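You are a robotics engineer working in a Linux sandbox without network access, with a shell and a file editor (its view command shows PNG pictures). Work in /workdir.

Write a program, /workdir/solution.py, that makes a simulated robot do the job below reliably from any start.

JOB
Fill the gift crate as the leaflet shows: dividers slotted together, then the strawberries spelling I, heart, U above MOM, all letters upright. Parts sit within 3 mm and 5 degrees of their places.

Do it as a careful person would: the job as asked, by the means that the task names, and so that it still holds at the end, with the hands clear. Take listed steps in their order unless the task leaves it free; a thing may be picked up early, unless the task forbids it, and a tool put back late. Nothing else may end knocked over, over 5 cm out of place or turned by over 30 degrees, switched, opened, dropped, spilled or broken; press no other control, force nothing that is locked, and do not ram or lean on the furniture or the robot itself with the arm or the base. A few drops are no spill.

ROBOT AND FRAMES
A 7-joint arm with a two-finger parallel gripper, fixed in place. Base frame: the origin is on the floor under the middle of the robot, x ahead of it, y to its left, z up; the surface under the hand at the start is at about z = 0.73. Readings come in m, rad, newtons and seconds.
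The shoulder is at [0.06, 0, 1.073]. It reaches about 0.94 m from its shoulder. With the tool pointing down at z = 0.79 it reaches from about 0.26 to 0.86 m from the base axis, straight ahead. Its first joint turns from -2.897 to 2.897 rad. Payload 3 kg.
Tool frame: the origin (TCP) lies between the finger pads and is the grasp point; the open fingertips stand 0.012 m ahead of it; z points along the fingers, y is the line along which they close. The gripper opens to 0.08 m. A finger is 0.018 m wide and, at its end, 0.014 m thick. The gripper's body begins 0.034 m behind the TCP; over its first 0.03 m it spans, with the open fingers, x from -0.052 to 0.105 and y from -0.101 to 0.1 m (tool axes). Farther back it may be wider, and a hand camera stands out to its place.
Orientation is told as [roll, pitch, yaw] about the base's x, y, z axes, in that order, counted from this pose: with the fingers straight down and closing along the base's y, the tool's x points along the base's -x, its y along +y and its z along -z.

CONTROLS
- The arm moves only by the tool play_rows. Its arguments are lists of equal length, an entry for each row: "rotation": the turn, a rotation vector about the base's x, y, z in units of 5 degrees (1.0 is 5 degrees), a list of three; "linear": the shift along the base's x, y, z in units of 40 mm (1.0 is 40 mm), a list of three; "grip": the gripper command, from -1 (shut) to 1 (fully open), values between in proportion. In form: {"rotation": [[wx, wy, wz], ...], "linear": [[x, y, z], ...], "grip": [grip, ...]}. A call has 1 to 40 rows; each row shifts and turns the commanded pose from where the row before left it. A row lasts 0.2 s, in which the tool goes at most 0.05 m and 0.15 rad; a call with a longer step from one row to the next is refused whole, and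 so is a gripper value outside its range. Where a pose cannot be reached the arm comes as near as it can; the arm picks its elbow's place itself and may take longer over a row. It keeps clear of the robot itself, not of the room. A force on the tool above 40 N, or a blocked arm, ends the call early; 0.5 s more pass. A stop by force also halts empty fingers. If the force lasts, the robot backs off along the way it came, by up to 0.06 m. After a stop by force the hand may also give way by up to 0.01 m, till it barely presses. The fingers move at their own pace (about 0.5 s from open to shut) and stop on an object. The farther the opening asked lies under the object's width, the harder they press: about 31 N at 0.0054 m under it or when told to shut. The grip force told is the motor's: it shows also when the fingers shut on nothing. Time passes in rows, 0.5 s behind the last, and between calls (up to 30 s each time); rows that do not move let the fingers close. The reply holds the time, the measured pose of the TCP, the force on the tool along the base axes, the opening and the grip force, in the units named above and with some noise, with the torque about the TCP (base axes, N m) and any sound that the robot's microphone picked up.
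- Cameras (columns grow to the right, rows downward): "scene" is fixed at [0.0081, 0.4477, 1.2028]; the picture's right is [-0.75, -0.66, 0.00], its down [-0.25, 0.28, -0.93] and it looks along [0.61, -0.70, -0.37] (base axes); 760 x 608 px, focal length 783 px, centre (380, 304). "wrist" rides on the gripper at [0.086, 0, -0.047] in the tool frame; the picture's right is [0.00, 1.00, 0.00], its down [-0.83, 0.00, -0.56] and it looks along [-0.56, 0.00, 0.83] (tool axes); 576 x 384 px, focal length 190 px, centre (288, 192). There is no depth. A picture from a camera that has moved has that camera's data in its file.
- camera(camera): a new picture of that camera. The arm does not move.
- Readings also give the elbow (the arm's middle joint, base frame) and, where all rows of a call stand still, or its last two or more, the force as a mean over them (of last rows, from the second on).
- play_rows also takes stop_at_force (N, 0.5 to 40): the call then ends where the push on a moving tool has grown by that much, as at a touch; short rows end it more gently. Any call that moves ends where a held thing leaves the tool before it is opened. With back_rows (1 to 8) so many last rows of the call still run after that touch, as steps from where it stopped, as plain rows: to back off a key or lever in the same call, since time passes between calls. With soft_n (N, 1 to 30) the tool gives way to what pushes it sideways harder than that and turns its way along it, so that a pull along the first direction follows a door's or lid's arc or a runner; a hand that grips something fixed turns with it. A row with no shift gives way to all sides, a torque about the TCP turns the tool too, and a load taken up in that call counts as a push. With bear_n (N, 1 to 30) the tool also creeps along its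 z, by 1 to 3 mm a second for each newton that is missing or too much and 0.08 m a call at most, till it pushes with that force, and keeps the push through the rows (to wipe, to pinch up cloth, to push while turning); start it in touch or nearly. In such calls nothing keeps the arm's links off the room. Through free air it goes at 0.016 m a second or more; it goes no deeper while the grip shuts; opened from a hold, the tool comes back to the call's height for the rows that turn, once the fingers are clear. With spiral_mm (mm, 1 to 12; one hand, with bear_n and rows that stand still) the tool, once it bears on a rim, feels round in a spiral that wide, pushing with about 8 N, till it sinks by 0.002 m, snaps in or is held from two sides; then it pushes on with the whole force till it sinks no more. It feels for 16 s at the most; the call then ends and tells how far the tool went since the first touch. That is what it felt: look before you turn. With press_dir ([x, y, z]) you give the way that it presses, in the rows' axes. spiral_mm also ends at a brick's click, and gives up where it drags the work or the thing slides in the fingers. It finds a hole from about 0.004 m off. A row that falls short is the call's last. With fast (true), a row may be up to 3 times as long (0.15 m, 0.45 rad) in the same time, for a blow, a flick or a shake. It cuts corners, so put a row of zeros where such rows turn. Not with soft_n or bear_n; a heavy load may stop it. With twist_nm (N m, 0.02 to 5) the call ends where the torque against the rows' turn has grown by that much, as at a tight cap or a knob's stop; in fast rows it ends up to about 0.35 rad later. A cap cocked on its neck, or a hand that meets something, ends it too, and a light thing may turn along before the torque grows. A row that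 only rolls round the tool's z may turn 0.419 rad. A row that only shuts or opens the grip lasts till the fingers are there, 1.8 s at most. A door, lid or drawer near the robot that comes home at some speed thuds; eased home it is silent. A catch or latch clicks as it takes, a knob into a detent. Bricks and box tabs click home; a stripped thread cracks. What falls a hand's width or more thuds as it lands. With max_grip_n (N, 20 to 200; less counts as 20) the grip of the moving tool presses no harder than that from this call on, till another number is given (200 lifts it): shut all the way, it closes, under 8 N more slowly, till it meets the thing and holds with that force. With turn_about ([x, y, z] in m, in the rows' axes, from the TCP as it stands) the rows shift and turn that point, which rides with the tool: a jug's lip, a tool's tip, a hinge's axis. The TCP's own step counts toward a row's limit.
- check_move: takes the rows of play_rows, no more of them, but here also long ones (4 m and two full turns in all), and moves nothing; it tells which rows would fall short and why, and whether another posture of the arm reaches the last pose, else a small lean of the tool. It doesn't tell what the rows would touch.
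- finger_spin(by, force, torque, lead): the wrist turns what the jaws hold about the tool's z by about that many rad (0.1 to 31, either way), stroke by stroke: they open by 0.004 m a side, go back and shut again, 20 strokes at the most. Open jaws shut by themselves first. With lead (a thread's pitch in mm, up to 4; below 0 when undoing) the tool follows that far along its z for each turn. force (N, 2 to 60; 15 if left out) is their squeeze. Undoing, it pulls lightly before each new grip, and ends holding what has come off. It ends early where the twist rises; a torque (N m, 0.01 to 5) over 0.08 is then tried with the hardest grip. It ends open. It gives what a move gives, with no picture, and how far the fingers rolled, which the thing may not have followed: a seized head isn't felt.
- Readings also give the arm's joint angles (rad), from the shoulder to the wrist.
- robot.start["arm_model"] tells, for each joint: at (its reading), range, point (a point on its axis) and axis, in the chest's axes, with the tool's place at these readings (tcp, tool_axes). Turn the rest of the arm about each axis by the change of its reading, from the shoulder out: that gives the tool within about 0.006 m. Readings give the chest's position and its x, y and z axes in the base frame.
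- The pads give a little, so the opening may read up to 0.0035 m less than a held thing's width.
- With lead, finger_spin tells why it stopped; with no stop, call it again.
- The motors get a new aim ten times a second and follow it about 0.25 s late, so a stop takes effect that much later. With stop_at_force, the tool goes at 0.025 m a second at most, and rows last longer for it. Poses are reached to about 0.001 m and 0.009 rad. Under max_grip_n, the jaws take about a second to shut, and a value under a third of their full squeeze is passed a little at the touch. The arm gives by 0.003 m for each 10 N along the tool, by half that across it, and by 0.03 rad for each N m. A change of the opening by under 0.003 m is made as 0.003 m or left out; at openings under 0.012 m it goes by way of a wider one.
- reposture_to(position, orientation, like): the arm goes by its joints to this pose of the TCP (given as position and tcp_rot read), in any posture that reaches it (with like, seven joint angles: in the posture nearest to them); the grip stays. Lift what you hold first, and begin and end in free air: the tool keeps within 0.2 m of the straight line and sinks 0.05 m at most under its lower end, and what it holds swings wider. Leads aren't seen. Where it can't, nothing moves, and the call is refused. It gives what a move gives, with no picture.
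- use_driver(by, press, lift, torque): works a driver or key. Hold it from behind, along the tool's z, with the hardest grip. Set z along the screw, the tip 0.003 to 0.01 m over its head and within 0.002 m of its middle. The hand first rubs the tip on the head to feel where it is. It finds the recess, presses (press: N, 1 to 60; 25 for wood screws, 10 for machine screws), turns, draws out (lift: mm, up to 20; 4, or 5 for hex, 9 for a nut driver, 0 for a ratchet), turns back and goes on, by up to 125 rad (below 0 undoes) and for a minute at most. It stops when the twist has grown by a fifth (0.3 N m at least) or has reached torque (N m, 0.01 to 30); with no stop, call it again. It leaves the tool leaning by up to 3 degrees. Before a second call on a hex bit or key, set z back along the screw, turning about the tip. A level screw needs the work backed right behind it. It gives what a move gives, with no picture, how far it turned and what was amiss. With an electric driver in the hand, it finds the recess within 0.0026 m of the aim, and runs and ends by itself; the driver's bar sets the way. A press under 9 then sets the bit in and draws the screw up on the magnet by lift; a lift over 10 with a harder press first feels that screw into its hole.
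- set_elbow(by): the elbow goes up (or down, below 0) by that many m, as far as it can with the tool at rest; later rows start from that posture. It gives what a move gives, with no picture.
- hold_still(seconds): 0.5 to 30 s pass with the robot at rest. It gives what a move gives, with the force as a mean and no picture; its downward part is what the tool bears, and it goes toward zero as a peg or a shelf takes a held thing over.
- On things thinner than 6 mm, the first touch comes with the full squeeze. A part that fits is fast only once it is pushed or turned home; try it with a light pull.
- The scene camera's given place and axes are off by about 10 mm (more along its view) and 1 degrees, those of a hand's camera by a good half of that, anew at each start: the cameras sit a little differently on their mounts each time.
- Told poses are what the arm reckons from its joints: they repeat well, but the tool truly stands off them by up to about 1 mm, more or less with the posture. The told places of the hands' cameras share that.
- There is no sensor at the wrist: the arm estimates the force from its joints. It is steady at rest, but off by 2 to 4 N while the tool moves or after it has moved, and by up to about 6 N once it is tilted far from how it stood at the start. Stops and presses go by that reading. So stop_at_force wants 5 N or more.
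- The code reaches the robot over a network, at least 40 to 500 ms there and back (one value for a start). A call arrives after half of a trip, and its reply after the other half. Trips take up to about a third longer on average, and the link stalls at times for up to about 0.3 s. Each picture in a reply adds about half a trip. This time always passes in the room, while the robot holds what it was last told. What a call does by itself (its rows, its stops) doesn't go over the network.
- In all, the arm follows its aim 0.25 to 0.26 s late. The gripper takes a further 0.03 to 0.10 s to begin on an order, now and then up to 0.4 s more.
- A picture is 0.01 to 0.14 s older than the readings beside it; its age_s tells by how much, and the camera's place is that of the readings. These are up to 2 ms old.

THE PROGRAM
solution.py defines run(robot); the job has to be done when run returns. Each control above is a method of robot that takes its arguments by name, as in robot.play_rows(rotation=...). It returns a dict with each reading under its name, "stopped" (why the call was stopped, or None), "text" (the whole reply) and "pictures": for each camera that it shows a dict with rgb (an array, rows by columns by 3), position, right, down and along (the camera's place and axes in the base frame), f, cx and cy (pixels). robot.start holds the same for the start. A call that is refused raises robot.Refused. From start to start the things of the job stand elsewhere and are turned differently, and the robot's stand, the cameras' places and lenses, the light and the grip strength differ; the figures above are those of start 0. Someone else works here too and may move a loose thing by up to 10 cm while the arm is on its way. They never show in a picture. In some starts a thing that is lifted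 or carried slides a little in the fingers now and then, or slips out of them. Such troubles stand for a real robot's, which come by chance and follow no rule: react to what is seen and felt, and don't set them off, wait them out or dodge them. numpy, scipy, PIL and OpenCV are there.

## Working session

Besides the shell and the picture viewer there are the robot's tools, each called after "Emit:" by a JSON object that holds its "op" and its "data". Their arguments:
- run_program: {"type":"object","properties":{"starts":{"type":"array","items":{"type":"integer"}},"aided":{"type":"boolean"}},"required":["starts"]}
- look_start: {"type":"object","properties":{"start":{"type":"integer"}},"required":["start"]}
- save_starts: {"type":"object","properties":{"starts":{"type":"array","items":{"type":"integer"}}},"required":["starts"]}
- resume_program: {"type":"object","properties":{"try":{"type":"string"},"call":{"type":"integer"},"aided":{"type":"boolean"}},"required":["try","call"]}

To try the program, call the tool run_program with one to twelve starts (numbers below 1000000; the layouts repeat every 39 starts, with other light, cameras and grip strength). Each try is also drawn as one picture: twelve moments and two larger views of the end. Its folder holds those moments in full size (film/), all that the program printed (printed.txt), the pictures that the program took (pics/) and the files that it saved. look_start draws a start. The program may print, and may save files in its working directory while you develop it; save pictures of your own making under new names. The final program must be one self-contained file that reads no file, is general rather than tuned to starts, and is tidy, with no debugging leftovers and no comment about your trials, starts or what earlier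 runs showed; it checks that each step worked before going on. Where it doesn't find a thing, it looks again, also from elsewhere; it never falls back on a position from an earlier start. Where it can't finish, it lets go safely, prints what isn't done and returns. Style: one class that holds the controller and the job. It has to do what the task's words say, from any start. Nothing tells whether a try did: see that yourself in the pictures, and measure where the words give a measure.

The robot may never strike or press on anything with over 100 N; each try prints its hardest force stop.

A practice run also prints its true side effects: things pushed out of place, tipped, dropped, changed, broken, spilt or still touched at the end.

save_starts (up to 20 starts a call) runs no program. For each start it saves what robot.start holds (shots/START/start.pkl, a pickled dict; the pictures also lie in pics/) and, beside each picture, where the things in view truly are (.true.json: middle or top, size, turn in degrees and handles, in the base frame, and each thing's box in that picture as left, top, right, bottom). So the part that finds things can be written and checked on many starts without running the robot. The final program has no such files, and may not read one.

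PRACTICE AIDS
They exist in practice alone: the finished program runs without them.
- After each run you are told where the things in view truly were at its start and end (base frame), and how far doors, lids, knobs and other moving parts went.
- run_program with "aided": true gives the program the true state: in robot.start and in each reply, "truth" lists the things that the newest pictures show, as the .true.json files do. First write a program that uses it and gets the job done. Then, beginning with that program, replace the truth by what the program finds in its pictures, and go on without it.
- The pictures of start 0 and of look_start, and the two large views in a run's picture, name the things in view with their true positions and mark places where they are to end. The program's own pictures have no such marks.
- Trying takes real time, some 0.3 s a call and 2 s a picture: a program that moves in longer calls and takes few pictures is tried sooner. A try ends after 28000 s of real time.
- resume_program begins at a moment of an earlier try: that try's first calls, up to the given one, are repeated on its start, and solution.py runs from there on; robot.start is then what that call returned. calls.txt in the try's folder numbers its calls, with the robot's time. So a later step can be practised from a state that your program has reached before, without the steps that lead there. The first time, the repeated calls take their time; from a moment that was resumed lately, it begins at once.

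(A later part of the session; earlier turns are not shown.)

```bash
cd /workdir && cat src/e_job.py | sed -n 420,730p
```

```text
        self.aim = self.hand
        self.move(backed(self.aim), step=15 * MM)

    def scoop(self, way):
        """Raises a divider that lies on the rim: the ledge behind one pad lifts its top edge while the other
        pad holds its foot, until it stands between the fingers."""
        start = way.hand
        for pad, opening, ledge in SCOOP[1:]:
            self.opening = opening * MM
            self.move(start @ level(0, way.side * (pad + opening / 2 - 12) * MM, (ledge + 3) * MM), step=4 * MM)

    def grip(self, part, target):
        """Shuts the fingers on a part where it lies. Returns the way that it is held."""
        self.forget(part)
        self.stray = part
        way = self.approach(part, target)
        self.failed_grips.append(way.hand)
        self.grip_limit -= 45
        self.move(backed(way.hand, 30 * MM))
        left = self.feel(way.hand)
        if left > 2.5 * MM:
            raise RuntimeError("the fingers met something on their way down")
        if way.kind == "edges":
            self.move(raised(way.hand, max(left, 0) + 0.3 * MM))
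        in_hand = inv(self.hand) @ part.pose
        if way.kind == "scoop":
            self.scoop(way)
            in_hand = level(in_hand[0, 3], 0, -22 * MM)
        self.set_grip(way.shut, max_grip_n=200 if way.kind in ("faces", "scoop") else 20)
        if not self.holds(part.shape) or self.width > way.opening - MM:
            self.set_grip(self.width + 10 * MM)
            raise RuntimeError("the fingers missed it")
        if way.kind == "faces":
            upright = np.sign(in_hand[2, 2])
            length_way = unit(in_hand[:3, 0] * [1, 0, 1])
            across = np.array([0, upright * np.sign(length_way[0]), 0])
            in_hand[:3, :3] = np.c_[length_way, across, np.cross(length_way, across)]
        if way.kind != "pinch":
            in_hand[1, 3] -= apply(in_hand, part.shape.middle)[1]
        self.held = SimpleNamespace(shape=part.shape, pose=in_hand, direct=way.kind in ("faces", "scoop", "across"))
        self.stray = None
        return way

    def take(self, part, target):
        way = self.grip(part, target)
        self.move(raised(self.aim, 12 * MM), step=6 * MM)
        if way.kind == "faces" and is_over(part.pose, self.crate.pose) and not self.see_crate(self.look()):
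            self.feel(way.hand)
            self.let_go()
            raise RuntimeError("the crate came up with it")
        self.start_afresh()

    # ------------------------------------------------------------ putting

    def let_go(self, expected=None, wider=12 * MM):
        """Opens and backs off. What was held is then expected at this pose, and has to be looked at."""
        if self.held:
            self.stray = thing(self.held.shape, self.hand @ self.held.pose if expected is None else expected)
        self.held = None
        self.set_grip(self.width + wider)
        self.move(backed(self.aim), step=15 * MM)

    def is_ready(self, target):
        """Whether the held part can go to its target in this grip."""
        shape, pose = self.held.shape, self.held.pose
        if is_divider(shape):
            middle = apply(pose, shape.middle)
            sits_well = self.width < 7 * MM and fingers_fit(shape, middle[0])
        else:
            sits_well = abs(pose[1, 2]) < 0.16
        return self.held.direct and sits_well and tilt_of(pose) < 25 * DEG and bool(self.goals(shape, target, pose))

    def aim_at(self, index):
        """Brings the held part over its place, checking part and crate in one picture.
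        Returns the hand's pose that seats it."""
        def seating():
            if not self.is_ready(self.target(index)):
                raise RuntimeError("it can't go into its place in this grip")
            return self.goals(self.held.shape, self.target(index), self.held.pose)[0]

        for _ in range(4):
            goal = seating()
            if is_divider(self.held.shape):
                self.travel(raised(goal, 32 * MM))
            elif apart(self.aim, goal) > 10 * MM or swing_between(self.aim, goal) > 12 * DEG:
                self.travel(raised(goal, 44 * MM))
            view = self.look()
            self.see_held(view)
            if not self.see_crate(view):
                self.locate_crate()
            elif apart(goal, seating()) < 5 * MM:
                return seating()
        self.held.direct = False
        raise RuntimeError("it doesn't come to rest over its place")

    def insert_divider(self, index):
        """One end goes into its slot first and slides up to the wall; the other end then fits too."""
        seat = self.aim_at(index) @ self.held.pose
        side, half = np.sign(-self.held.pose[2, 0] or 1), self.held.shape.length / 2
        steps = [seat @ frame(turn(y=side * rise * MM / (2 * half)), (side * (half + shift * MM), 0, lift * MM))
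                 @ level(-side * half, 0, 0) @ inv(self.held.pose)
                 for shift, lift, rise in ((-1.5, 29, 18), (-1.5, 15, 18), (1.5, 15, 18), (2.5, 15, 3),
                                           (1.7, 10, 0), (1.7, -1, 0))]
        self.move(steps[0])
        left = self.feel(*steps[1:], force=12)
        self.let_go(seat if left < 6 * MM else None)

    def press_home(self, part, index):
        """Pushes a divider that stands in its slots down with the shut fingers, nearer to its higher end."""
        target = self.target(index)
        low, high = divider_feet(part, target)[np.argsort(divider_feet(part, target)[:, 2])]
        along = 0.6 * high[0] * (high[2] - low[2] > 3 * MM)
        hands = [target @ level(along, 0, DIVIDER_HEIGHT + FINGERTIP, flip) for flip in (0, np.pi)]
        hand = min(hands, key=wrist_strain)
        self.forget(part)
        self.stray, self.opening = thing(part.shape, target), 0.0
        self.travel(raised(hand, 25 * MM))
        self.feel(raised(hand, -3 * MM), force=22)
        self.move(backed(hand), step=15 * MM)

    def lay_on_rim(self, index):
        """Lays the held divider flat across the crate's rim, from where it can be scooped up the right way."""
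        shape = self.held.shape
        along = apply(self.held.pose, shape.middle)[0]
        if self.width < 7 * MM:
            lying = frame(turn(x=-22 * DEG)) @ level(0, 0, -25 * MM) @ level(along, 0, 0)
        else:
            slope = np.arcsin(self.held.pose[2, 0] * np.sign(self.held.pose[0, 0]))
            lying = frame(turn(y=-slope), apply(self.held.pose, shape.middle)) @ level(0, 0, -3 * MM)
        place = raised(self.target(index), DIVIDER_HEIGHT)
        spots = ([place @ level(0, 0, 0, np.pi / 2)] if shape is LONG
                 else [place @ level(side * 16 * MM, 0, 0) for side in (1, -1)])
        hands = [spot @ level(0, 0, 0, flip) @ inv(lying) for spot in spots for flip in (0, np.pi)]
        hand = roomiest(hands, 40 * MM, self.things())
        self.travel(raised(hand, 25 * MM))
        self.feel(hand, force=6)
        self.let_go(wider=OPEN if self.width < 7 * MM else 10 * MM)

    def set_berry(self, index):
        goal = self.aim_at(index)
        fingers = apply(goal, corners_of(finger_boxes(self.width)))[..., 2].min()
        goal = raised(goal, max(0, self.crate.pose[2, 3] + CRATE_HEIGHT + 1.5 * MM - fingers))
        self.move(raised(goal, np.clip((self.aim - goal)[2, 3], 0, 30 * MM)))
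        if self.feel(goal) > 2.5 * MM:
            self.held.direct = False
            raise RuntimeError("it met something over its cell")
        self.settle(goal, 1 * MM)
        self.let_go(self.target(index), wider=10 * MM)

    def nudge(self, part, index):
        """Slides a berry within its cell to its place. The fingers only reach its top, too little to lift it."""
        self.grip(part, self.target(index))
        self.start_afresh()
        goal = self.target(index) @ inv(self.held.pose)
        self.move(raised(goal, self.aim[2, 3] - goal[2, 3] + 0.5 * MM), step=2 * MM)
        self.let_go(self.target(index), wider=10 * MM)

    def park(self, index):
        """Sets the held berry down on the table, as upright as may be and turned as its place wants."""
        shape, others = self.held.shape, self.things()
        releases = []
        for lean, tilt in zip(RELEASE_LEANS, tilt_left(self.held.pose[:3, 2])):
            hand = frame(lean, (0, 0, TABLE_Z))
            hand = raised(hand, TABLE_Z - apply(hand @ self.held.pose, shape.hull)[:, 2].min())
            drop = max(0, -headroom(hand, self.width + 12 * MM, []))
            releases.append((max(tilt / DEG, 10) + 0.1 * tilt / DEG + 0.5 * drop / MM, raised(hand, drop)))
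        release = min(releases, key=lambda entry: entry[0])[1]
        heading = yaw_of(self.target(index)) - yaw_of(release @ self.held.pose)
        solids = cKDTree(np.vstack([apply(other.pose, other.shape.solid)[:, :2] for other in others]))
        spots = sorted(self.bare_spots, key=lambda spot: norm(spot[0] - self.hand[:3, 3])
                       - 4 * min(spot[1], solids.query(spot[0][:2])[0], 80 * MM))
        for (spot, _), off in product(spots[:200:5], sorted(range(-180, 180, 15), key=abs)):
            hand = level(*spot[:2], 0, heading + off * DEG) @ release
            if self.can_reach(hand) and reachable(raised(hand, 0.06)) and clearance(hand, OPEN, others) > 8 * MM:
                self.travel(raised(hand, 15 * MM))
                self.feel(raised(hand, 0.5 * MM), force=6)
                return self.let_go()
        self.see_table()
        raise RuntimeError("there is no room to set it down")

    def set_down(self):
        """Lowers what is held until it touches, on bare table if any is known, and lets go."""
        if self.bare_spots:
            spot, _ = max(self.bare_spots, key=lambda each: each[1])
            self.travel(frame(self.aim[:3, :3], spot + [0, 0, 0.1]))
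            self.bare_spots = [each for each in self.bare_spots if norm(each[0] - spot) > 80 * MM]
        self.feel(raised(self.aim, TABLE_Z - self.lowest(self.aim)), force=6)
        self.let_go()

    def put(self, index):
        divider = is_divider(self.held.shape)
        if self.is_ready(self.target(index)):
            (self.insert_divider if divider else self.set_berry)(index)
        else:
            (self.lay_on_rim if divider else self.park)(index)

    # ------------------------------------------------------------ the job

    def is_seated(self, part, index, patience):
        """Whether a part lies at its place. At first it is held to well within what the job allows."""
        shift, swing = misplacement(part, self.target(index))
        return shift < (2.5 - patience) * MM and swing < (4.3 - patience) * DEG

    def prepare(self):
        if not self.crate:
            self.see_crate(self.look())
        self.see_leaflet()
        self.calibrate()
        self.see_leaflet()
        self.see_table()

    def advance(self, index, patience):
        """One round of work on a place."""
        shape = PLACES[index].shape
        if not self.calibrated:
            self.prepare()
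        if self.held and self.held.shape is not shape:
            return self.set_down()
        if self.stray:
            stray, self.stray = self.stray, None
            found = self.examine(stray) if stray.sure else stray
            if not found.sure:
                self.search_for(stray.shape, middle_of(stray))
            elif found.shape is shape and self.is_seated(found, index, patience):
                self.forget(found)
                return self.filled.add(index)
            elif found.shape is shape and is_nearly_home(found, self.target(index)):
                return (self.press_home if is_divider(shape) else self.nudge)(found, index)
        if not self.held:
            if not self.found(shape):
                self.search_for(shape)
            if not self.found(shape):
                raise RuntimeError("it was not found")
            part = min(self.found(shape), key=lambda each: apart(each.pose, self.crate.pose))
            if self.plan_grip(part, self.target(index)).cost > self.grip_limit:
                return self.drag(part)
            self.take(part, self.target(index))
        return self.put(index)

    def back_off(self):
        """Gets the hand clear of whatever stopped it."""
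        self.aim = self.hand
        if self.lowest(self.hand) < LADEN_PASS_Z:
            self.play(self.path([backed(self.aim, 30 * MM)], 10 * MM))
        if self.cramped:
            self.unfold()

    def attempt(self, name, step, *arguments):
        """Gives what a step gives. Where it doesn't work, says why, and the next attempt first backs off."""
        try:
            if self.troubled:
                self.troubled = False
                self.back_off()
            return step(*arguments)
        except (RuntimeError, ValueError, cv2.error, self.robot.Refused) as trouble:
            print(f"{name}: {trouble}")
            self.troubled = True
            return None

    def fill(self, index):
        name = PLACES[index].shape.name
        for count in range(ROUNDS):
            if index not in self.filled:
                self.attempt(name, self.advance, index, np.clip((14 - count) / 8, 0, 1))
        for _ in range(3):
            if self.held:
                self.attempt(name, self.set_down)
        self.start_afresh()
        return index in self.filled

    def review(self):
        """Looks the filled crate over. Gives the places whose berries seem to have been disturbed."""
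        self.locate_crate()
        views = self.look_around(self.crate.pose[:3, 3], 0.13)
        self.note_crate(fit([screened(view, self.contents()) for view in views], CRATE, self.crate.pose,
                            (3, 3, 0.5, 0.1, 0.1, 3), (2, 2)))
        doubtful = []
        for index in sorted(self.filled):
            if not is_divider(PLACES[index].shape):
                others = [self.crate] + self.contents(but=index)
                found = fit([screened(view, others) for view in views], PLACES[index].shape, self.target(index),
                            (4, 4, 0.3, 0.3, 0.3, 8))
                if found.quality < SURE or not self.is_seated(found, index, patience=0.5):
                    doubtful.append(index)
        return doubtful

    def withdraw(self):
        self.move(raised(self.aim, max(0, TABLE_Z + 0.2 - self.aim[2, 3])))

    def run(self):
        for index, place in enumerate(PLACES):
            if not self.fill(index) and is_divider(place.shape):
                break
        else:
            for _ in range(3):
                doubtful = self.attempt("last look", self.review)
                if doubtful == []:
                    break
                for index in doubtful or []:
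                    self.filled.remove(index)
                    self.stray = thing(PLACES[index].shape, self.target(index))
                    self.fill(index)
        self.attempt("hand", self.withdraw)
        undone = [shape.name for shape in self.missing()]
        print(f"Not in place: {', '.join(undone)}." if undone else "The crate is filled.")


def run(robot):
    GiftCrateJob(robot).run()
```

```bash
cd /workdir && ./tr.sh 031_start134 0 220
```

```text
317
0/0 run()
0/0 fill(0)
0/0 prepare()
3/1 calibrate()
15/7 = None[-3.5, -1.7, 0.5, 0.0, -0.7, -0.1]
19/9 search_for(long)
21/10 see_dividers (long<666 43 738> q0.79, short<626 36 738> q0.74, short<586 30 738> q0.83)
23/11 see_dividers (long<664 42 738> q0.72, short<625 36 738> q0.84, short<585 30 738> q0.89)
23/11 plan_grip faces c0 o22 <665 39 762 y98 t0>
23/11 grip(long<664 42 738 y98 t0> q0.72, <620 -202 736 y-88 t0>)
23/11 plan_grip faces c0 o22 <665 39 762 y98 t0>
25/12 see_part long<665 41 738 y98 t0> q0.97 TRUTH d[1.1, -0.2, 0.8] tilt0 dyaw-0
25/12 plan_grip faces c0 o22 <665 38 762 y98 t0>
28/12 = -0.0006
30/12 insert_divider(0)
32/13 see_held long<621 -204 768 y90 t0> q0.79 inhand [2.6, -0.2, -23.6, 0.1, -0.1, -0.2] TRUTH d[0.4, -1.5, 1.4] tilt0 dyaw-0
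34/13 = 0.0016
42/16 = long<621 -204 736 y91 t0> q0.92 TRUTH d[0.4, 0.8, 0.5] tilt0 dyaw-0
42/16 is_seated True off 0.4mm 0.2deg rel [-0.5, 0.4, 0.2, 179.9]
42/16 fill(1)
42/16 plan_grip faces c0 o22 <583 47 762 y98 t0>
42/16 grip(short<585 30 738 y98 t0> q0.89, <620 -176 736 y1 t0>)
42/16 plan_grip faces c0 o22 <583 47 762 y98 t0>
44/17 see_part short<587 29 738 y98 t0> q1.00 TRUTH d[0.4, -0.2, 0.8] tilt0 dyaw-0
44/17 plan_grip faces c0 o22 <584 46 762 y98 t0>
47/17 = 0.0002
49/17 insert_divider(1)
51/18 see_held short<620 -176 768 y1 t0> q0.84 inhand [-16.0, -0.2, -24.1, 0.1, 0.2, -0.2] TRUTH d[-0.3, 0.7, 1.4] tilt0 dyaw0
53/18 = 0.0016
61/21 = short<622 -176 736 y0 t0> q0.89 TRUTH d[0.5, -0.2, 0.4] tilt0 dyaw-0
61/21 is_seated True off 0.3mm 0.4deg rel [-0.8, 0.4, 0.1, 0.1]
61/21 fill(2)
61/21 plan_grip faces c0 o22 <622 53 762 y98 t0>
61/21 grip(short<625 36 738 y98 t0> q0.84, <624 -232 736 y0 t0>)
61/21 plan_grip faces c0 o22 <622 53 762 y98 t0>
63/22 see_part short<627 36 738 y98 t0> q1.00 TRUTH d[1.2, -0.0, 0.8] tilt0 dyaw-0
63/22 plan_grip faces c0 o22 <624 52 762 y98 t0>
66/22 = -0.0001
68/22 insert_divider(2)
70/23 see_held short<624 -232 767 y0 t0> q0.73 inhand [-15.8, -0.1, -24.1, 0.2, 0.0, -0.1] TRUTH d[0.4, 0.2, 0.9] tilt0 dyaw-0
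72/23 = 0.0012
80/26 = short<626 -232 736 y0 t0> q0.87 TRUTH d[0.8, 0.3, 0.6] tilt0 dyaw-0
80/26 is_seated True off 0.2mm 0.4deg rel [-0.7, 0.1, 0.2, -0.0]
80/26 fill(3)
80/26 search_for(I)
82/27 see_berries (O<701 -523 730> q0.95, U<681 -363 730> q0.93, heart<512 -340 728> q0.93, M<683 -433 732> q0.87, I<517 -450 730> q0.86, M<594 -376 732> q0
84/28 see_berries (U<680 -361 735> q0.97, I<518 -450 730> q0.97, M<683 -431 734> q0.95, M<594 -374 736> q0.93, O<702 -521 730> q0.89, heart<512 -340 728> q0
84/28 plan_grip across c1 o50 <513 -456 757 y-128 t0>
84/28 grip(I<518 -450 730 y141 t1> q0.97, <660 -148 736 y-89 t0>)
84/28 plan_grip across c1 o50 <513 -456 757 y-128 t0>
86/29 see_part I<518 -450 731 y141 t1> q0.86 TRUTH d[1.4, 1.1, 1.6] tilt0 dyaw-1
86/29 plan_grip across c1 o50 <513 -456 758 y-128 t0>
89/29 = -0.0004
91/29 set_berry(3)
93/30 see_held I<661 -148 779 y-89 t0> q0.75 inhand [-0.1, -5.9, -27.6, 1.5, 0.0, -0.0] TRUTH d[0.5, 0.5, 0.3] tilt1 dyaw-0
95/30 = -0.0004
103/33 = I<656 -147 736 y-88 t0> q0.80 TRUTH d[-0.1, 0.3, 0.3] tilt0 dyaw-0
103/33 is_seated False off 3.4mm 1.1deg rel [-0.6, -3.3, 0.0, 1.1]
103/33 nudge(I<656 -147 736 y-88 t0> q0.80, 3)
103/33 grip(I<656 -147 736 y-88 t0> q0.80, <660 -148 736 y-89 t0>)
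103/33 plan_grip across c29 o43 <664 -147 773 y1 t0>
105/34 see_part I<656 -147 736 y-88 t0> q0.80 TRUTH d[-0.1, 0.3, 0.3] tilt0 dyaw-0
105/34 plan_grip across c29 o43 <664 -147 773 y1 t0>
108/34 = 0.0007
118/37 = I<660 -149 736 y-89 t0> q0.81 TRUTH d[0.2, -0.1, 0.3] tilt0 dyaw-1
118/37 is_seated True off 0.8mm 0.3deg rel [0.7, -0.1, 0.0, -0.3]
118/37 fill(4)
118/37 plan_grip across c0 o50 <520 -342 755 y-14 t0>
118/37 grip(heart<512 -340 728 y-104 t1> q0.93, <661 -204 736 y-89 t0>)
118/37 plan_grip across c0 o50 <520 -342 755 y-14 t0>
120/38 see_part heart<512 -341 731 y-102 t0> q0.87 TRUTH d[0.5, -0.1, 1.2] tilt0 dyaw0
120/38 plan_grip across c0 o50 <520 -342 758 y-12 t0>
123/38 = 0.0006
125/38 set_berry(4)
127/39 see_held heart<660 -204 780 y-91 t0> q0.69 inhand [0.1, -8.0, -27.5, 0.5, 0.2, -1.7] TRUTH d[-0.3, 0.2, 1.6] tilt1 dyaw-2
129/39 = -0.0003
137/42 = heart<661 -203 736 y-87 t0> q0.79 TRUTH d[0.1, 0.4, 0.4] tilt0 dyaw-1
137/42 is_seated True off 0.5mm 1.6deg rel [-0.5, 0.0, 0.0, 1.6]
137/42 fill(5)
137/42 plan_grip across c0 o50 <688 -360 762 y9 t0>
137/42 grip(U<680 -361 735 y-80 t0> q0.97, <661 -260 736 y-89 t0>)
137/42 plan_grip across c0 o50 <688 -360 762 y9 t0>
139/43 see_part U<680 -361 735 y-80 t0> q0.95 TRUTH d[0.2, 0.6, 2.1] tilt0 dyaw0
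139/43 plan_grip across c0 o50 <688 -360 762 y10 t0>
142/43 = -0.0000
144/43 set_berry(5)
146/44 see_held U<662 -260 779 y-90 t0> q0.68 inhand [-0.2, -7.1, -27.3, 0.5, 0.4, -1.0] TRUTH d[0.6, 0.1, 0.8] tilt0 dyaw-1
148/44 = -0.0001
156/47 = U<660 -261 736 y-88 t0> q0.85 TRUTH d[0.9, -0.1, 1.4] tilt0 dyaw-1
156/47 is_seated False off 1.5mm 0.4deg rel [1.0, -1.1, 0.0, 0.4]
156/47 nudge(U<660 -261 736 y-88 t0> q0.85, 5)
156/47 grip(U<660 -261 736 y-88 t0> q0.85, <662 -260 736 y-89 t0>)
156/47 plan_grip across c29 o43 <668 -261 773 y1 t0>
158/48 see_part U<660 -261 736 y-88 t0> q0.85 TRUTH d[0.9, -0.1, 1.4] tilt0 dyaw-1
158/48 plan_grip across c29 o43 <668 -261 773 y1 t0>
161/48 = -0.0004
171/51 = U<661 -260 736 y-89 t0> q0.85 TRUTH d[0.3, -0.1, 1.5] tilt0 dyaw-1
171/51 is_seated True off 0.7mm 0.1deg rel [0.1, -0.7, 0.0, -0.1]
171/51 fill(6)
171/51 plan_grip across c2 o50 <586 -376 763 y7 t0>
171/51 grip(M<594 -374 736 y97 t1> q0.93, <592 -148 736 y-89 t0>)
171/51 plan_grip across c2 o50 <586 -376 763 y7 t0>
173/52 see_part M<594 -375 735 y97 t0> q0.84 TRUTH d[1.2, 0.6, 1.1] tilt0 dyaw-1
173/52 plan_grip across c2 o50 <586 -376 762 y7 t0>
176/52 = -0.0001
178/52 set_berry(6)
180/53 see_held M<592 -149 779 y-88 t0> q0.76 inhand [-0.8, -8.6, -27.6, -0.1, 0.0, 0.4] TRUTH d[0.4, -0.2, -0.4] tilt0 dyaw0
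182/53 = 0.0001
190/56 = M<593 -150 736 y-89 t0> q0.85 TRUTH d[0.9, 0.5, -0.0] tilt0 dyaw-1
190/56 is_seated False off 1.9mm 0.2deg rel [1.2, 1.5, 0.0, -0.2]
190/56 nudge(M<593 -150 736 y-89 t0> q0.85, 6)
190/56 grip(M<593 -150 736 y-89 t0> q0.85, <592 -149 736 y-89 t0>)
190/56 plan_grip across c29 o43 <601 -150 773 y0 t0>
192/57 see_part M<593 -150 736 y-89 t0> q0.85 TRUTH d[0.9, 0.5, -0.0] tilt0 dyaw-1
192/57 plan_grip across c29 o43 <601 -150 773 y0 t0>
195/57 = 0.0008
205/60 = M<593 -151 736 y-90 t0> q0.85 TRUTH d[-0.2, -0.2, -0.0] tilt0 dyaw-0
205/60 is_seated False off 2.2mm 1.0deg rel [1.7, 1.4, 0.0, -1.0]
205/60 nudge(M<593 -151 736 y-90 t0> q0.85, 6)
205/60 grip(M<593 -151 736 y-90 t0> q0.85, <592 -149 736 y-89 t0>)
205/60 plan_grip across c29 o43 <601 -151 773 y-0 t0>
207/61 see_part M<593 -151 736 y-90 t0> q0.85 TRUTH d[-0.2, -0.2, -0.0] tilt0 dyaw-0
207/61 plan_grip across c29 o43 <601 -151 773 y-0 t0>
210/61 = 0.0003
220/64 = M<594 -151 736 y-90 t0> q0.84 TRUTH d[0.6, 0.5, 0.2] tilt0 dyaw-0
220/64 is_seated False off 3.0mm 1.1deg rel [2.1, 2.2, 0.0, -1.1]
220/64 nudge(M<594 -151 736 y-90 t0> q0.84, 6)
220/64 grip(M<594 -151 736 y-90 t0> q0.84, <592 -149 736 y-89 t0>)
220/64 plan_grip across c29 o43 <602 -151 773 y-0 t0>
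222/65 see_part M<594 -151 736 y-90 t0> q0.84 TRUTH d[0.6, 0.5, 0.2] tilt0 dyaw-0
222/65 plan_grip across c29 o43 <602 -151 773 y-0 t0>
225/65 = 0.0003
235/68 = M<594 -151 736 y-89 t0> q0.82 TRUTH d[0.7, 0.6, 0.2] tilt0 dyaw-0
235/68 is_seated False off 2.9mm 0.1deg rel [2.0, 2.1, 0.0, 0.1]
235/68 nudge(M<594 -151 736 y-89 t0> q0.82, 6)
235/68 grip(M<594 -151 736 y-89 t0> q0.82, <592 -149 736 y-89 t0>)
235/68 plan_grip across c29 o43 <602 -151 773 y0 t0>
237/69 see_part M<594 -151 736 y-89 t0> q0.82 TRUTH d[0.7, 0.6, 0.2] tilt0 dyaw-0
237/69 plan_grip across c29 o43 <602 -151 773 y0 t0>
240/69 = 0.0002
250/72 = M<595 -152 736 y-91 t0> q0.82 TRUTH d[0.6, -0.0, 0.1] tilt0 dyaw-0
250/72 is_seated False off 3.8mm 1.9deg rel [2.5, 2.9, 0.0, -1.9]
250/72 nudge(M<595 -152 736 y-91 t0> q0.82, 6)
250/72 grip(M<595 -152 736 y-91 t0> q0.82, <592 -149 736 y-89 t0>)
250/72 plan_grip across c29 o43 <603 -152 773 y-1 t0>
252/73 see_part M<595 -152 736 y-91 t0> q0.82 TRUTH d[0.6, -0.0, 0.1] tilt0 dyaw-0
252/73 plan_grip across c29 o43 <603 -152 773 y-1 t0>
255/73 = 0.0007
265/76 = M<595 -151 736 y-89 t0> q0.84 TRUTH d[0.0, 0.3, 0.1] tilt0 dyaw-0
265/76 is_seated False off 3.3mm 0.1deg rel [2.3, 2.4, 0.0, -0.1]
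265/76 nudge(M<595 -151 736 y-89 t0> q0.84, 6)
265/76 grip(M<595 -151 736 y-89 t0> q0.84, <592 -149 736 y-89 t0>)
265/76 plan_grip across c29 o43 <603 -151 773 y0 t0>
267/77 see_part M<595 -151 736 y-89 t0> q0.84 TRUTH d[0.0, 0.3, 0.1] tilt0 dyaw-0
267/77 plan_grip across c29 o43 <603 -151 773 y0 t0>
270/77 = 0.0006
280/80 = M<594 -151 736 y-89 t0> q0.84 TRUTH d[-0.2, 0.4, 0.3] tilt0 dyaw-0
280/80 is_seated False off 3.1mm 0.0deg rel [2.3, 2.1, 0.0, -0.0]
280/80 nudge(M<594 -151 736 y-89 t0> q0.84, 6)
280/80 grip(M<594 -151 736 y-89 t0> q0.84, <592 -149 736 y-89 t0>)
280/80 plan_grip across c30 o43 <602 -151 773 y0 t0>
282/81 see_part M<594 -151 736 y-89 t0> q0.84 TRUTH d[-0.2, 0.4, 0.3] tilt0 dyaw-0
282/81 plan_grip across c30 o43 <602 -151 773 y0 t0>
285/81 = -0.0006
295/84 = M<593 -151 736 y-90 t0> q0.84 TRUTH d[-0.1, -0.2, 0.0] tilt0 dyaw-0
295/84 is_seated False off 2.3mm 0.7deg rel [1.9, 1.2, 0.0, -0.7]
295/84 nudge(M<593 -151 736 y-90 t0> q0.84, 6)
295/84 grip(M<593 -151 736 y-90 t0> q0.84, <592 -149 736 y-89 t0>)
295/84 plan_grip across c30 o43 <601 -151 773 y-0 t0>
297/85 see_part M<593 -151 736 y-90 t0> q0.84 TRUTH d[-0.1, -0.2, 0.0] tilt0 dyaw-0
297/85 plan_grip across c30 o43 <601 -151 773 y-0 t0>
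300/85 = 0.0002
310/88 = M<593 -151 736 y-90 t0> q0.85 TRUTH d[0.8, -0.4, 0.2] tilt0 dyaw-0
310/88 is_seated False off 2.2mm 0.8deg rel [2.1, 0.9, 0.0, -0.8]
310/88 nudge(M<593 -151 736 y-90 t0> q0.85, 6)
310/88 grip(M<593 -151 736 y-90 t0> q0.85, <592 -149 736 y-89 t0>)
310/88 plan_grip across c30 o43 <601 -151 773 y-0 t0>
312/89 see_part M<593 -151 736 y-90 t0> q0.85 TRUTH d[0.8, -0.4, 0.2] tilt0 dyaw-0
312/89 plan_grip across c30 o43 <601 -151 773 y-0 t0>
315/89 = -0.0001
325/92 = M<594 -151 736 y-89 t0> q0.83 TRUTH d[0.0, -0.2, 0.1] tilt0 dyaw0
325/92 is_seated False off 2.4mm 0.2deg rel [2.0, 1.2, 0.0, -0.2]
325/92 nudge(M<594 -151 736 y-89 t0> q0.83, 6)
325/92 grip(M<594 -151 736 y-89 t0> q0.83, <592 -149 736 y-89 t0>)
325/92 plan_grip across c29 o43 <602 -151 773 y0 t0>
327/93 see_part M<594 -151 736 y-89 t0> q0.83 TRUTH d[0.0, -0.2, 0.1] tilt0 dyaw0
327/93 plan_grip across c29 o43 <602 -151 773 y0 t0>
330/93 = 0.0001
340/96 = M<594 -151 736 y-90 t0> q0.82 TRUTH d[0.8, 0.1, 0.0] tilt0 dyaw-0
340/96 is_seated False off 3.4mm 0.8deg rel [2.8, 1.9, 0.0, -0.8]
340/96 nudge(M<594 -151 736 y-90 t0> q0.82, 6)
340/96 grip(M<594 -151 736 y-90 t0> q0.82, <592 -149 736 y-89 t0>)
340/96 plan_grip across c29 o43 <602 -151 773 y-0 t0>
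342/97 see_part M<594 -151 736 y-90 t0> q0.82 TRUTH d[0.8, 0.1, 0.0] tilt0 dyaw-0
342/97 plan_grip across c29 o43 <602 -151 773 y-0 t0>
345/97 = -0.0001
355/100 = M<594 -150 736 y-90 t0> q0.85 TRUTH d[0.8, 0.3, 0.2] tilt0 dyaw-0
355/100 is_seated True off 2.2mm 0.6deg rel [1.4, 1.8, 0.0, -0.6]
355/100 fill(7)
355/100 plan_grip across c39 o50 <706 -515 759 y40 t11>
355/100 grip(O<702 -521 730 y-49 t0> q0.89, <593 -205 736 y-89 t0>)
355/100 plan_grip across c39 o50 <706 -515 759 y40 t11>
357/101 see_part O<699 -517 734 y-46 t0> q0.86 TRUTH d[0.5, -0.0, 0.2] tilt0 dyaw1
357/101 plan_grip across c38 o50 <704 -511 762 y43 t10>
360/101 = 0.0000
362/101 park(7)
364/101 = 0.0002
372/104 is_seated False off 393.3mm 1.7deg rel [372.5, -126.1, -6.0, 1.7]
372/104 plan_grip across c0 o50 <479 -578 757 y2 t0>
372/104 grip(O<471 -579 730 y-87 t0> q0.93, <593 -205 736 y-89 t0>)
372/104 plan_grip across c0 o50 <479 -578 757 y2 t0>
374/105 see_part O<471 -579 730 y-87 t0> q0.93 TRUTH d[0.6, -0.2, 0.5] tilt0 dyaw-1
374/105 plan_grip across c0 o50 <479 -578 757 y2 t0>
377/105 = 0.0005
379/105 set_berry(7)
381/106 see_held O<595 -204 779 y-89 t0> q0.70 inhand [-0.2, -7.2, -27.4, -0.1, 0.1, -0.2] TRUTH d[0.5, 0.4, -0.2] tilt0 dyaw-1
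383/106 = -0.0005
391/109 = O<593 -204 736 y-89 t0> q0.78 TRUTH d[-0.4, 0.5, 0.3] tilt0 dyaw-0
391/109 is_seated True off 0.4mm 0.2deg rel [-0.4, -0.1, 0.0, 0.2]
391/109 fill(8)
```

```bash
cd /workdir && grep -n "^#19[0-9]\|^#20[0-5] " runs/031_start134/trace.txt | head -30; sed -n '/^#220 /,/^#236 /p' runs/031_start134/trace.txt | cut -c1-220 | head -70
```

```text
(no output)
```

```bash
cd /workdir && cat src/d_plan.py; cat dbg.py
```

```text
# ---------------------------------------------------------------- what the arm can do

PLACES = [SimpleNamespace(shape=shape, within=level(x * MM, y * MM, CRATE_FLOOR, yaw * DEG))
          for shape, x, y, yaw in (
              (LONG, 0, 0, 0), (SHORT, -28, 0, 90), (SHORT, 28, 0, 90),
              (BERRY_I, -56, 34, 0), (BERRY_HEART, 0, 34, 0), (BERRY_U, 56, 34, 0),
              (BERRY_M, -56, -34, 0), (BERRY_O, 0, -34, 0), (BERRY_M, 56, -34, 0))]
EMPTY_PASS_Z = TABLE_Z + 76 * MM
LADEN_PASS_Z = TABLE_Z + 51 * MM
HOVER = 48 * MM
OPEN = 80 * MM
GRIP_LIMIT = 130
ROUNDS = 22
RELEASE_LEANS = np.array([turn(y=pitch * DEG) @ turn(x=roll * DEG)
                          for pitch in range(-35, 66, 5) for roll in range(-15, 16, 5)])

# How the fingers raise a divider that lies on the rim. Each step gives, in mm, the first pad's place from the
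# divider's foot, the opening, and the height over the rim of the ledges behind the pads.
SCOOP = ((-6, 36, -3), (-2, 20, -3), (-2, 20, 9), (-2, 16, 12), (-2, 12, 15), (-2, 7, 16), (-2, 7, 28))


def wrist_turn(hand):
    """The hand's yaw as the last joint has to make it."""
    return wrap(yaw_of(hand) - azimuth(hand[:3, 3]) - 45 * DEG) + 45 * DEG


def wrist_strain(hand):
    return abs(wrist_turn(hand) - 45 * DEG)


def reachable(hand):
    """Whether the arm, with its elbow up, can hold the hand so, and without folding its wrist over."""
    axis = hand[:3, 2]
    flange = hand[:3, 3] + 0.207 * axis
    forearm = outward(flange)
    for _ in range(3):
        ahead = unit(forearm - axis * (forearm @ axis))
        wrist = flange - 0.088 * ahead
        span = norm(wrist - SHOULDER)
        opening = np.arccos(min(1, (span ** 2 + FOREARM ** 2 - UPPER_ARM ** 2) / (2 * span * FOREARM)))
        dip = np.arcsin((SHOULDER - wrist)[2] / span) + opening + 12 * DEG
        forearm = np.cos(dip) * outward(wrist) - [0, 0, np.sin(dip)]
    unfolded = axis @ (np.sin(dip) * outward(wrist) + [0, 0, np.cos(dip)]) > 0.1 or tilt_of(hand) < 10 * DEG
    last_joint = wrap(np.arctan2(-ahead @ hand[:3, 1], ahead @ hand[:3, 0]) - 45 * DEG)
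    return bool(0.27 < span < UPPER_ARM + FOREARM - 6 * MM and unfolded
                and max(abs(last_joint), wrist_strain(hand)) < 155 * DEG - tilt_of(hand) / 4)


def between(start, goal, step, swing):
    """Poses from start to goal, a row apart, that turn the way round which the wrist can go."""
    ends = []
    for hand in (start, goal):
        lean = to_twist(hand @ level(0, 0, 0, -yaw_of(hand)))[3:]
        ends.append(np.r_[hand[:3, 3], lean, azimuth(hand[:3, 3]) + wrist_turn(hand)])
    span = ends[1] - ends[0]
    count = int(max(norm(span[:3]) / step, (norm(span[3:6]) + abs(span[6])) / swing)) + 1
    return [frame(turn(*each[3:6]) @ turn(z=each[6]), each[:3]) for each in np.linspace(*ends, count + 1)[1:]]


def outward(point):
    return np.array([np.cos(azimuth(point)), np.sin(azimuth(point)), 0])


def pulled_in(hand, by):
    return frame(None, -by * outward(hand[:3, 3])) @ hand


def within_reach(hand, nearest=0.31):
    distance = norm(hand[:2, 3] - SHOULDER[:2])
    return pulled_in(hand, distance - np.clip(distance, nearest, 0.785))


def backed(hand, by=HOVER):
    return hand @ level(0, 0, by)


def clearance(hand, opening, things, approach=0.0):
    """The least gap between the hand and any of the things, also over this much of its straight approach."""
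    boxes = hand_boxes(opening) + [[0, 0, 0], [0, 0, approach]]
    return min([1] + [gap_to_boxes(apply(inv(hand) @ other.pose, other.shape.solid), boxes)
                      for other in things if apart(other.pose, hand) < 0.5])


def roomiest(hands, opening, things):
    return max(hands, key=lambda hand: reachable(hand) - 0.01 * wrist_strain(hand)
               + 100 * min(clearance(hand, opening, things), 5 * MM))


def way_out(view, part, others, tried):
    """The level shift that takes a part onto bare table and away from the known things, unlike those tried.
    A divider that doesn't lie flat is only drawn lengthwise."""
    outline, green = apply(part.pose, part.shape.solid), greenness(view).astype(np.float32)
    edges = [apply(other.pose, other.shape.solid if other.shape is LEAFLET else other.shape.points) for other in others]
    edges = cKDTree(np.vstack(edges)[:, :2])

    def room(shift):
        swept = np.vstack([outline + share * shift for share in (0.3, 0.7, 1.1, 1.5)])
        bare = sample(green, project(view, apply(inv(view.pose), swept * [1, 1, 0] + [0, 0, TABLE_Z]))).mean()
        return (bare + np.minimum(edges.query(swept[:, :2])[0] / (25 * MM), 1).mean() - 2 * shift @ outward(outline[0])
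                - 0.5 * sum(norm(shift - each) < 20 * MM for each in tried))

    if is_divider(part.shape) and np.ptp(outline[:, 2]) > 7 * MM:
        return max((side * 35 * MM * unit(part.pose[:3, 0] * [1, 1, 0]) for side in (1, -1)), key=room)
    return max(oval((35 * MM, 35 * MM), 0, 16), key=room)


def headroom(hand, opening, things):
    """How far the hand may sink before it is too near the table, the crate's floor or the rack's."""
    corners = apply(hand, corners_of(hand_boxes(opening)))
    floor = np.full(corners.shape[:2], TABLE_Z)
    for other in things:
        if other.shape is CRATE or other.shape is RACK:
            size = other.shape.plate[1]
            floor[(np.abs(apply(inv(other.pose), corners)[..., :2]) < size[:2] + 2 * MM).all(2)] = TABLE_Z + size[2]
    floor[:-3] += 1.5 * MM
    floor[-3:] += 4 * MM
    return (corners[..., 2] - floor).min()


def hold(cost, hand, opening, kind, spare=0.0, shut=0.0):
    """A way to grip a part. Spare is how much higher than the hand's given pose it still works; shut is the
    opening that the fingers close to."""
    return SimpleNamespace(cost=cost + wrist_strain(hand) / 2, hand=hand, opening=opening, kind=kind,
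                           spare=spare, shut=shut)


def grips_across(part):
    """Grips of a berry's egg from above its letter: deep or shallow, upright or leaning."""
    base = part.pose if tilt_of(part.pose) > 8 * DEG else level(*part.pose[:3, 3], yaw_of(part.pose))
    for pitch, roll, yaw in product(range(-30, 31, 5), range(-20, 21, 5), (90, -90)):
        centred = base @ frame(turn(y=roll * DEG) @ turn(x=pitch * DEG) @ turn(z=yaw * DEG),
                               (0, BERRY_WIDEST, BERRY_AXIS))
        deepest = 4.5 - 0.11 * abs(pitch) - 0.17 * abs(roll)
        lean = np.hypot(pitch, 1.3 * roll) + 25 * (abs(roll) > 5 or abs(pitch) > 20) + 2 * (yaw < 0)
        for cost, depth, opening in ((0, deepest, 50), (4, deepest, 43), (12, min(deepest, -1), 43), (20, -5.5, 43)):
            yield hold(lean + cost, backed(centred, FINGERTIP - depth * MM), opening * MM, "across")


def tilt_left(up):
    """The tilts that a held berry has at each of the RELEASE_LEANS, given its up in the hand's frame."""
    return np.arccos(np.clip(RELEASE_LEANS[:, 2] @ up, -1, 1))


def pinches(part):
    """Grips of a fallen berry wherever two sides of it face each other, best where the hand can then right it.
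    The fingers close only a little past its width, so that they sweep nothing along if it gets away."""
    middle = middle_of(part)
    cloud = (apply(part.pose, part.shape.hull) - middle) / MM
    aside, tip = np.array(list(product((-7, 0, 7), (-12, -8, -4, 0, 3, 6, 9, 12)))).T[..., None]
    for pitch, roll, yaw in product(range(-30, 61, 10), (-15, 0, 15), range(0, 360, 10)):
        rotation = turn(z=yaw * DEG) @ turn(y=pitch * DEG) @ turn(x=roll * DEG)
        local = cloud @ rotation
        x, y, z = local.T
        path = (np.abs(x - aside) < 8) & (z > tip + 1)
        touches = []
        for side in (-1, 1):
            reach = np.where(path, side * y, -99)
            share = np.exp((reach - reach.max(1, keepdims=True)) / 0.7)
            touches.append(share @ local / share.sum(1, keepdims=True))
        span, centre = touches[1] - touches[0], (touches[1] + touches[0]) / 2
        skew = np.hypot(span[:, 0], span[:, 2]) / np.maximum(span[:, 1], 1)
        slope = 1 - span[:, 1] / np.ptp(y)
        left = tilt_left(part.pose[:3, 2] @ rotation).min() / DEG
        costs = (15 + 0.1 * np.hypot(pitch, 2 * roll) + np.clip(0.7 * (left - 15), 0, 35) + 150 * (slope + skew ** 2)
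                 + 1.5 * np.clip(tip[:, 0] + 5 - centre[:, 2], 0, 5) + 0.5 * np.abs(aside[:, 0] - centre[:, 0]))
        for k in np.flatnonzero((slope < 0.25) & (skew < 0.45) & (centre[:, 2] < tip[:, 0] + 14)):
            hand = frame(rotation, middle) @ level(aside[k, 0] * MM, centre[k, 1] * MM, FINGERTIP + tip[k, 0] * MM)
            yield hold(costs[k], hand, (span[k, 1] + 12) * MM, "pinch", shut=(span[k, 1] - 13) * MM)


def spots_along(shape):
    """Where along a divider it may be gripped, each with its cost: best where the fingers fit into the crate."""
    best, end = 17 if shape is SHORT else -3, shape.length / MM / 2 - 3
    for along in [best, *np.linspace(-end, end, 17)]:
        yield 0.15 * abs(along - best) + 25 * (not fingers_fit(shape, along * MM)), along * MM


def fingers_fit(shape, along):
    return abs(along) < 65 * MM if shape is LONG else 14 * MM < abs(along) < 52 * MM


def divider_grips(part):
    """Grips by the faces of a divider that stands or leans, by the edges of one that lies, and the scoop."""
    length_way, up = part.pose[:3, 0], part.pose[:3, 2]
    for flip in (1, -1):
        across = unit(np.cross((0, 0, 1), flip * length_way))
        line = frame(np.c_[flip * length_way, across, np.cross(flip * length_way, across)], middle_of(part))
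        slope, roll = np.arcsin(line[2, 0]), np.arctan2(-up @ across, up @ line[:3, 2])
        standing = abs(np.cos(roll)) > 0.64
        lean = wrap(2 * roll + (0 if standing else np.pi)) / 2
        pitches = {0, round(slope / DEG / 3) * 3}
        for (cost, along), share, pitch in product(spots_along(part.shape), (0, 0.5, 1), pitches):
            rolled = np.clip(share * lean, -22 * DEG, 22 * DEG)
            rotation = turn(y=pitch * DEG) @ turn(x=rolled)
            cost += 0.5 * abs(lean - rolled) / DEG + 0.1 * abs(rolled) / DEG + 0.3 * abs(pitch)
            if standing:
                hand = line @ frame(rotation, (along, *turn(x=lean)[1:, 2] * 6 * MM))
                yield hold(cost, backed(hand, 6 * MM), 22 * MM, "faces")
                yield hold(cost + 8, backed(hand, 9 * MM), 14 * MM, "faces")
            else:
                hand = line @ frame(rotation, (along, 0, 0))
                yield hold(cost + 30, backed(hand, FINGERTIP - 6 * MM), 36 * MM, "edges", 6.5 * MM)
                yield hold(cost + 36, backed(hand, FINGERTIP - 6 * MM), 30 * MM, "edges", 6.5 * MM)
                yield hold(cost + 42, backed(hand, FINGERTIP - 1.5 * MM), 30 * MM, "edges", 2 * MM)
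        on_rim = abs(line[2, 3] - TABLE_Z - CRATE_HEIGHT - 2 * MM) < 3 * MM
        if on_rim and not standing and abs(slope) < 3 * DEG and abs(lean) < 10 * DEG:
            for cost, along in spots_along(part.shape):
                under = level(*line[:2, 3], TABLE_Z + CRATE_HEIGHT, np.arctan2(line[1, 0], line[0, 0]))
                scoop = hold(cost, under @ level(along, 0, -9 * MM), SCOOP[0][1] * MM, "scoop")
                scoop.side = np.sign(up @ across)
                yield scoop


def grips(part):
    if is_divider(part.shape):
        return list(divider_grips(part))
    tilt = tilt_of(part.pose)
    return [*(grips_across(part) if tilt < 40 * DEG else ()), *(pinches(part) if tilt > 8 * DEG else ())]


def misplacement(part, target):
    """How far a part's middle lies from where the target has it, and by how much it is turned. The ends of a
    divider are hidden in their slots, where it can't lie much off lengthwise."""
    shift, flips = apply(inv(target), middle_of(part)) - part.shape.middle, (0,)
    if is_divider(part.shape):
        shift[0], flips = max(0, abs(shift[0]) - 5 * MM), (0, np.pi)
    return norm(shift), min(swing_between(target @ level(0, 0, 0, flip), part.pose) for flip in flips)


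def divider_feet(part, target):
    """Where the two ends of a divider's foot are in its target's frame."""
    return apply(inv(target) @ part.pose, [(side * part.shape.length / 2, 0, 0) for side in (-1, 1)])


def is_nearly_home(part, target):
    """Whether a berry stands upright in its cell, or a divider in its slots."""
    if not is_divider(part.shape):
        return tilt_of(part.pose) < 8 * DEG and apart(part.pose, target) < 16 * MM
    feet = divider_feet(part, target)
    return (tilt_of(part.pose) < 12 * DEG and abs(feet[:, 0].sum()) < 12 * MM
            and (np.abs(feet[:, 1]) < 3.5 * MM).all() and (feet[:, 2] < DIVIDER_HEIGHT - 5 * MM).all())


def is_over(pose, crate):
    return (np.abs(apply(inv(crate), pose[:3, 3])[:2]) < CRATE_HALF).all()


# ================= DEV ONLY
import pickle as _pk, time as _tm, traceback as _tb, sys as _sys
_DROP=None
_LOG=[]; _TXT=[]; _DEP=[0]; _U=np.array([MM,MM,MM,DEG,DEG,DEG])
def _fmt(x):
    if isinstance(x,np.ndarray) and x.shape==(4,4): return '<%.1f %.1f %.1f y%.1f t%.1f>'%(*(x[:3,3]*1e3),yaw_of(x)/DEG,tilt_of(x)/DEG)
    if isinstance(x,np.ndarray) and x.shape==(6,): return str((x/_U).round(1).tolist())
    if isinstance(x,np.ndarray): return str(x.round(3).tolist()) if x.size<7 else 'arr'
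    if isinstance(x,SimpleNamespace):
        if hasattr(x,'image'): return 'view'
        if hasattr(x,'shape'): return x.shape.name+(_fmt(x.pose) if hasattr(x,'pose') else '')+(' q%.2f'%x.quality if hasattr(x,'quality') else '')+(' e%.2f m%.2f'%(x.edges,x.merit) if hasattr(x,'edges') else '')+(' n%.2f/%.2f'%tuple(x.notch) if hasattr(x,'notch') else '')
        if hasattr(x,'cost') and hasattr(x,'kind'): return '%s c%.0f o%.0f %s'%(x.kind,x.cost,x.opening*1e3,_fmt(x.hand))
        return getattr(x,'name','ns')
    if isinstance(x,(tuple,list)): return '('+', '.join(map(_fmt,x[:9]))+')'
    if isinstance(x,float): return '%.4f'%x
    return str(x)
def _say(s): _TXT.append('  '*_DEP[0]+s)
class _Proxy:
    def __init__(s,r): s.r=r; s.start=r.start; s.Refused=r.Refused; _LOG.append(('start',r.start)); s.n=0; s.p=0; s.job=None; s.dropped=set(); s.rng=np.random.default_rng(int(_tm.time()*1e3)%2**31)
    def __getattr__(s,name):
        def f(**kw):
            j=s.job; cut=False
            if name=='play_rows' and j.held and len(kw['grip'])>5 and 'stop_at_force' not in kw and _DROP:
                key=j.held.shape.name+str(len(j.filled)); rate=_DROP[0 if j.held.shape.body is None else 1]
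                if key not in s.dropped and s.rng.random()<rate:
                    k=int(s.rng.uniform(.15,.95)*len(kw['grip'])); k=min(k,int(s.rng.integers(2,6))) if s.rng.random()<.7 else k; cut=True; kw={a:b[:k+2] for a,b in kw.items()}; kw['grip']=[-1 if i<k else 1 for i in range(len(kw['grip']))]
                s.dropped.add(key)
            r=getattr(s.r,name)(**kw)
            if cut: r=dict(r,stopped='DEV DROP the held thing left the tool'); j.opening=.08
            s.n+=1; r2=dict(r); j=s.job
            if name=='camera':
                r2['state']=dict(mount=j.mount,crate=j.crate and j.crate.pose,held=j.held and (j.held.shape.name,j.held.pose.copy()),loose=[(p.shape.name,p.pose) for p in j.loose if p.sure],rack=j.rack and j.rack.pose,stray=j.stray and (j.stray.shape.name,j.stray.pose),width=j.width,leaflet=j.leaflet and j.leaflet.pose,filled=sorted(j.filled))
                _say('#%d PIC %d'%(s.n,s.p)); s.p+=1
            else:
                t=r['text'].split('\n'); snd=[l for l in t if 'ound' in l or 'heard' in l]
                _say('#%d t%.0f %s rows %d -> %s y%.1f w%.1f gf%.0f F%s %s %s'%(s.n,r['time'],name,len(kw.get('grip',[])),(np.array(r['position'])*1e3).round(1).tolist(),r['tcp_rot'][2]/DEG,r['grip_width']*1e3,r['gripper_force'],np.round(r['force']).tolist(),(r['stopped'] or '')[:60] or ('REACH' if 'reach' in r['text'] else ''),snd or ''))
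            _LOG.append(('pic' if name=='camera' else name,r2)); return r
        return f
_QUIET={'holds','read','play','path','move','contents','things','missing','goals','look','note_loose','note_crate','set_grip','target','found','forget','lowest','check_held','stations','travel','look_over','is_ready','put','can_reach','start_afresh','attempt','hover','advance','approach','see_leaflet_'}
_KEY={'long divider':'long','short divider':'short','berry I':'white','berry heart':'red','berry U':'pink','berry M':'brown','berry O':'beige'}
def _truth(f):
    tr=[r for t,r in _LOG if r.get('truth')]
    if not tr: return ''
    c=[t for r in tr[-3:][::-1] for t in r['truth'] if t['name'].startswith(_KEY[f.shape.name])]
    if not c: return 'TRUTH none'
    p=apply(f.pose,[0,MM,19*MM] if f.shape.body is not None else f.shape.middle); t=min(c,key=lambda t:round(norm(t['centre']-p)/.02))
    return 'TRUTH d%s tilt%d dyaw%.0f'%(((p-t['centre'])*1e3).round(1).tolist(),t['tilt'],wrap(2*(np.arctan2(f.pose[1,0],f.pose[0,0])-t['yaw']*DEG))/2/DEG)
def _wrap(name,fn):
    def g(self,*a,**k):
        _say(name+_fmt(a)); i=len(_TXT); _DEP[0]+=1
        try: r=fn(self,*a,**k)
        except Exception as e: _DEP[0]-=1; _say('!! %s: %r'%(name,e)); raise
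        _DEP[0]-=1; x=''
        if name=='see_crate': x=' '+_fmt(self.crate)
        if name in('see_berries','see_dividers'): x=' '+_fmt(self.loose)
        if name=='see_held' and self.held: x=' inhand '+_fmt(to_twist(inv(level(0,0,0,round(yaw_of(self.held.pose)/(np.pi/2))*np.pi/2))@self.held.pose))
        if name in('find_in','see_part','see_held') and r is not None: x+=' '+_truth(r)
        if name=='is_seated': x=' off %.1fmm %.1fdeg'%tuple(np.array(misplacement(a[0],self.target(a[1])))/[MM,DEG])
        if name=='is_seated':
            w=inv(self.target(a[1]))@a[0].pose; x+=' rel %s'%np.r_[w[:3,3]*1e3,yaw_of(w)/DEG].round(1).tolist()
        if name=='calibrate': x=_fmt(to_twist(self.mount))
        if name=='see_leaflet': x=_fmt(self.leaflet)
        if r is not None or x:
            if len(_TXT)==i: _TXT[-1]+=' = '+_fmt(r)+x
            else: _say('= '+_fmt(r)+x)
        return r
    return g
for _n,_f in list(vars(GiftCrateJob).items()):
    if callable(_f) and not _n.startswith('_') and _n not in _QUIET and not isinstance(_f,staticmethod): setattr(GiftCrateJob,_n,_wrap(_n,_f))
_fa=find_anyhow
def find_anyhow(views,guess,known,radius):
    f=_fa(views,guess,known,radius)
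    _LOG.append(('find',dict(pic=sum(t=='pic' for t,r in _LOG),guess=(guess.shape.name,guess.pose),known=[(k.shape.name,k.pose) for k in known],radius=radius,pose=f.pose))); return f
def run(robot):
    p=_Proxy(robot); t0=_tm.process_time()
    try:
        p.job=GiftCrateJob(p); p.job.run()
    except BaseException: print(_tb.format_exc()[-500:])
    tr=[r for t,r in _LOG if r.get('truth')]
    if tr:
        T=tr[-1]['truth']; c=[t for t in T if t['name']=='gift crate']
        if c and p.job.crate:
            C=level(*c[0]['centre'][:2],.73,c[0]['yaw']*DEG)
            if abs(wrap(yaw_of(C)-yaw_of(p.job.crate.pose)))>1.5: C=C@level(0,0,0,np.pi)
            o=[]
            for k,pl in enumerate(PLACES):
                b=pl.shape.body is not None; P=C@pl.within@level(0,MM*b,0); key=['long','short','short','white','red','pink','brown','beige','brown'][k]
                c=[t for t in T if t['name'].startswith(key)]
                if not c: o.append(key+'?'); continue
                t=min(c,key=lambda t:norm(np.array(t['centre'][:2])-P[:2,3])); d=apply(inv(P),t['centre'])*1e3; a=wrap(t['yaw']*DEG-yaw_of(P))
                o.append('%.0f,%.0f,%.0f/%.0f%s'%(d[0],d[1],t['foot_top_z'][0]*1e3-736,(a if b else wrap(2*a)/2)/DEG,'t%d'%t['tilt'] if t['tilt'] else ''))
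            print('ERR',' '.join(o))
    print('calls',p.n,'pics',p.p,'cpu %.0f'%(_tm.process_time()-t0))
    open('trace.txt','w').write('\n'.join(_TXT)+'\n'); _pk.dump(_LOG,open('log.pkl','wb'))
```

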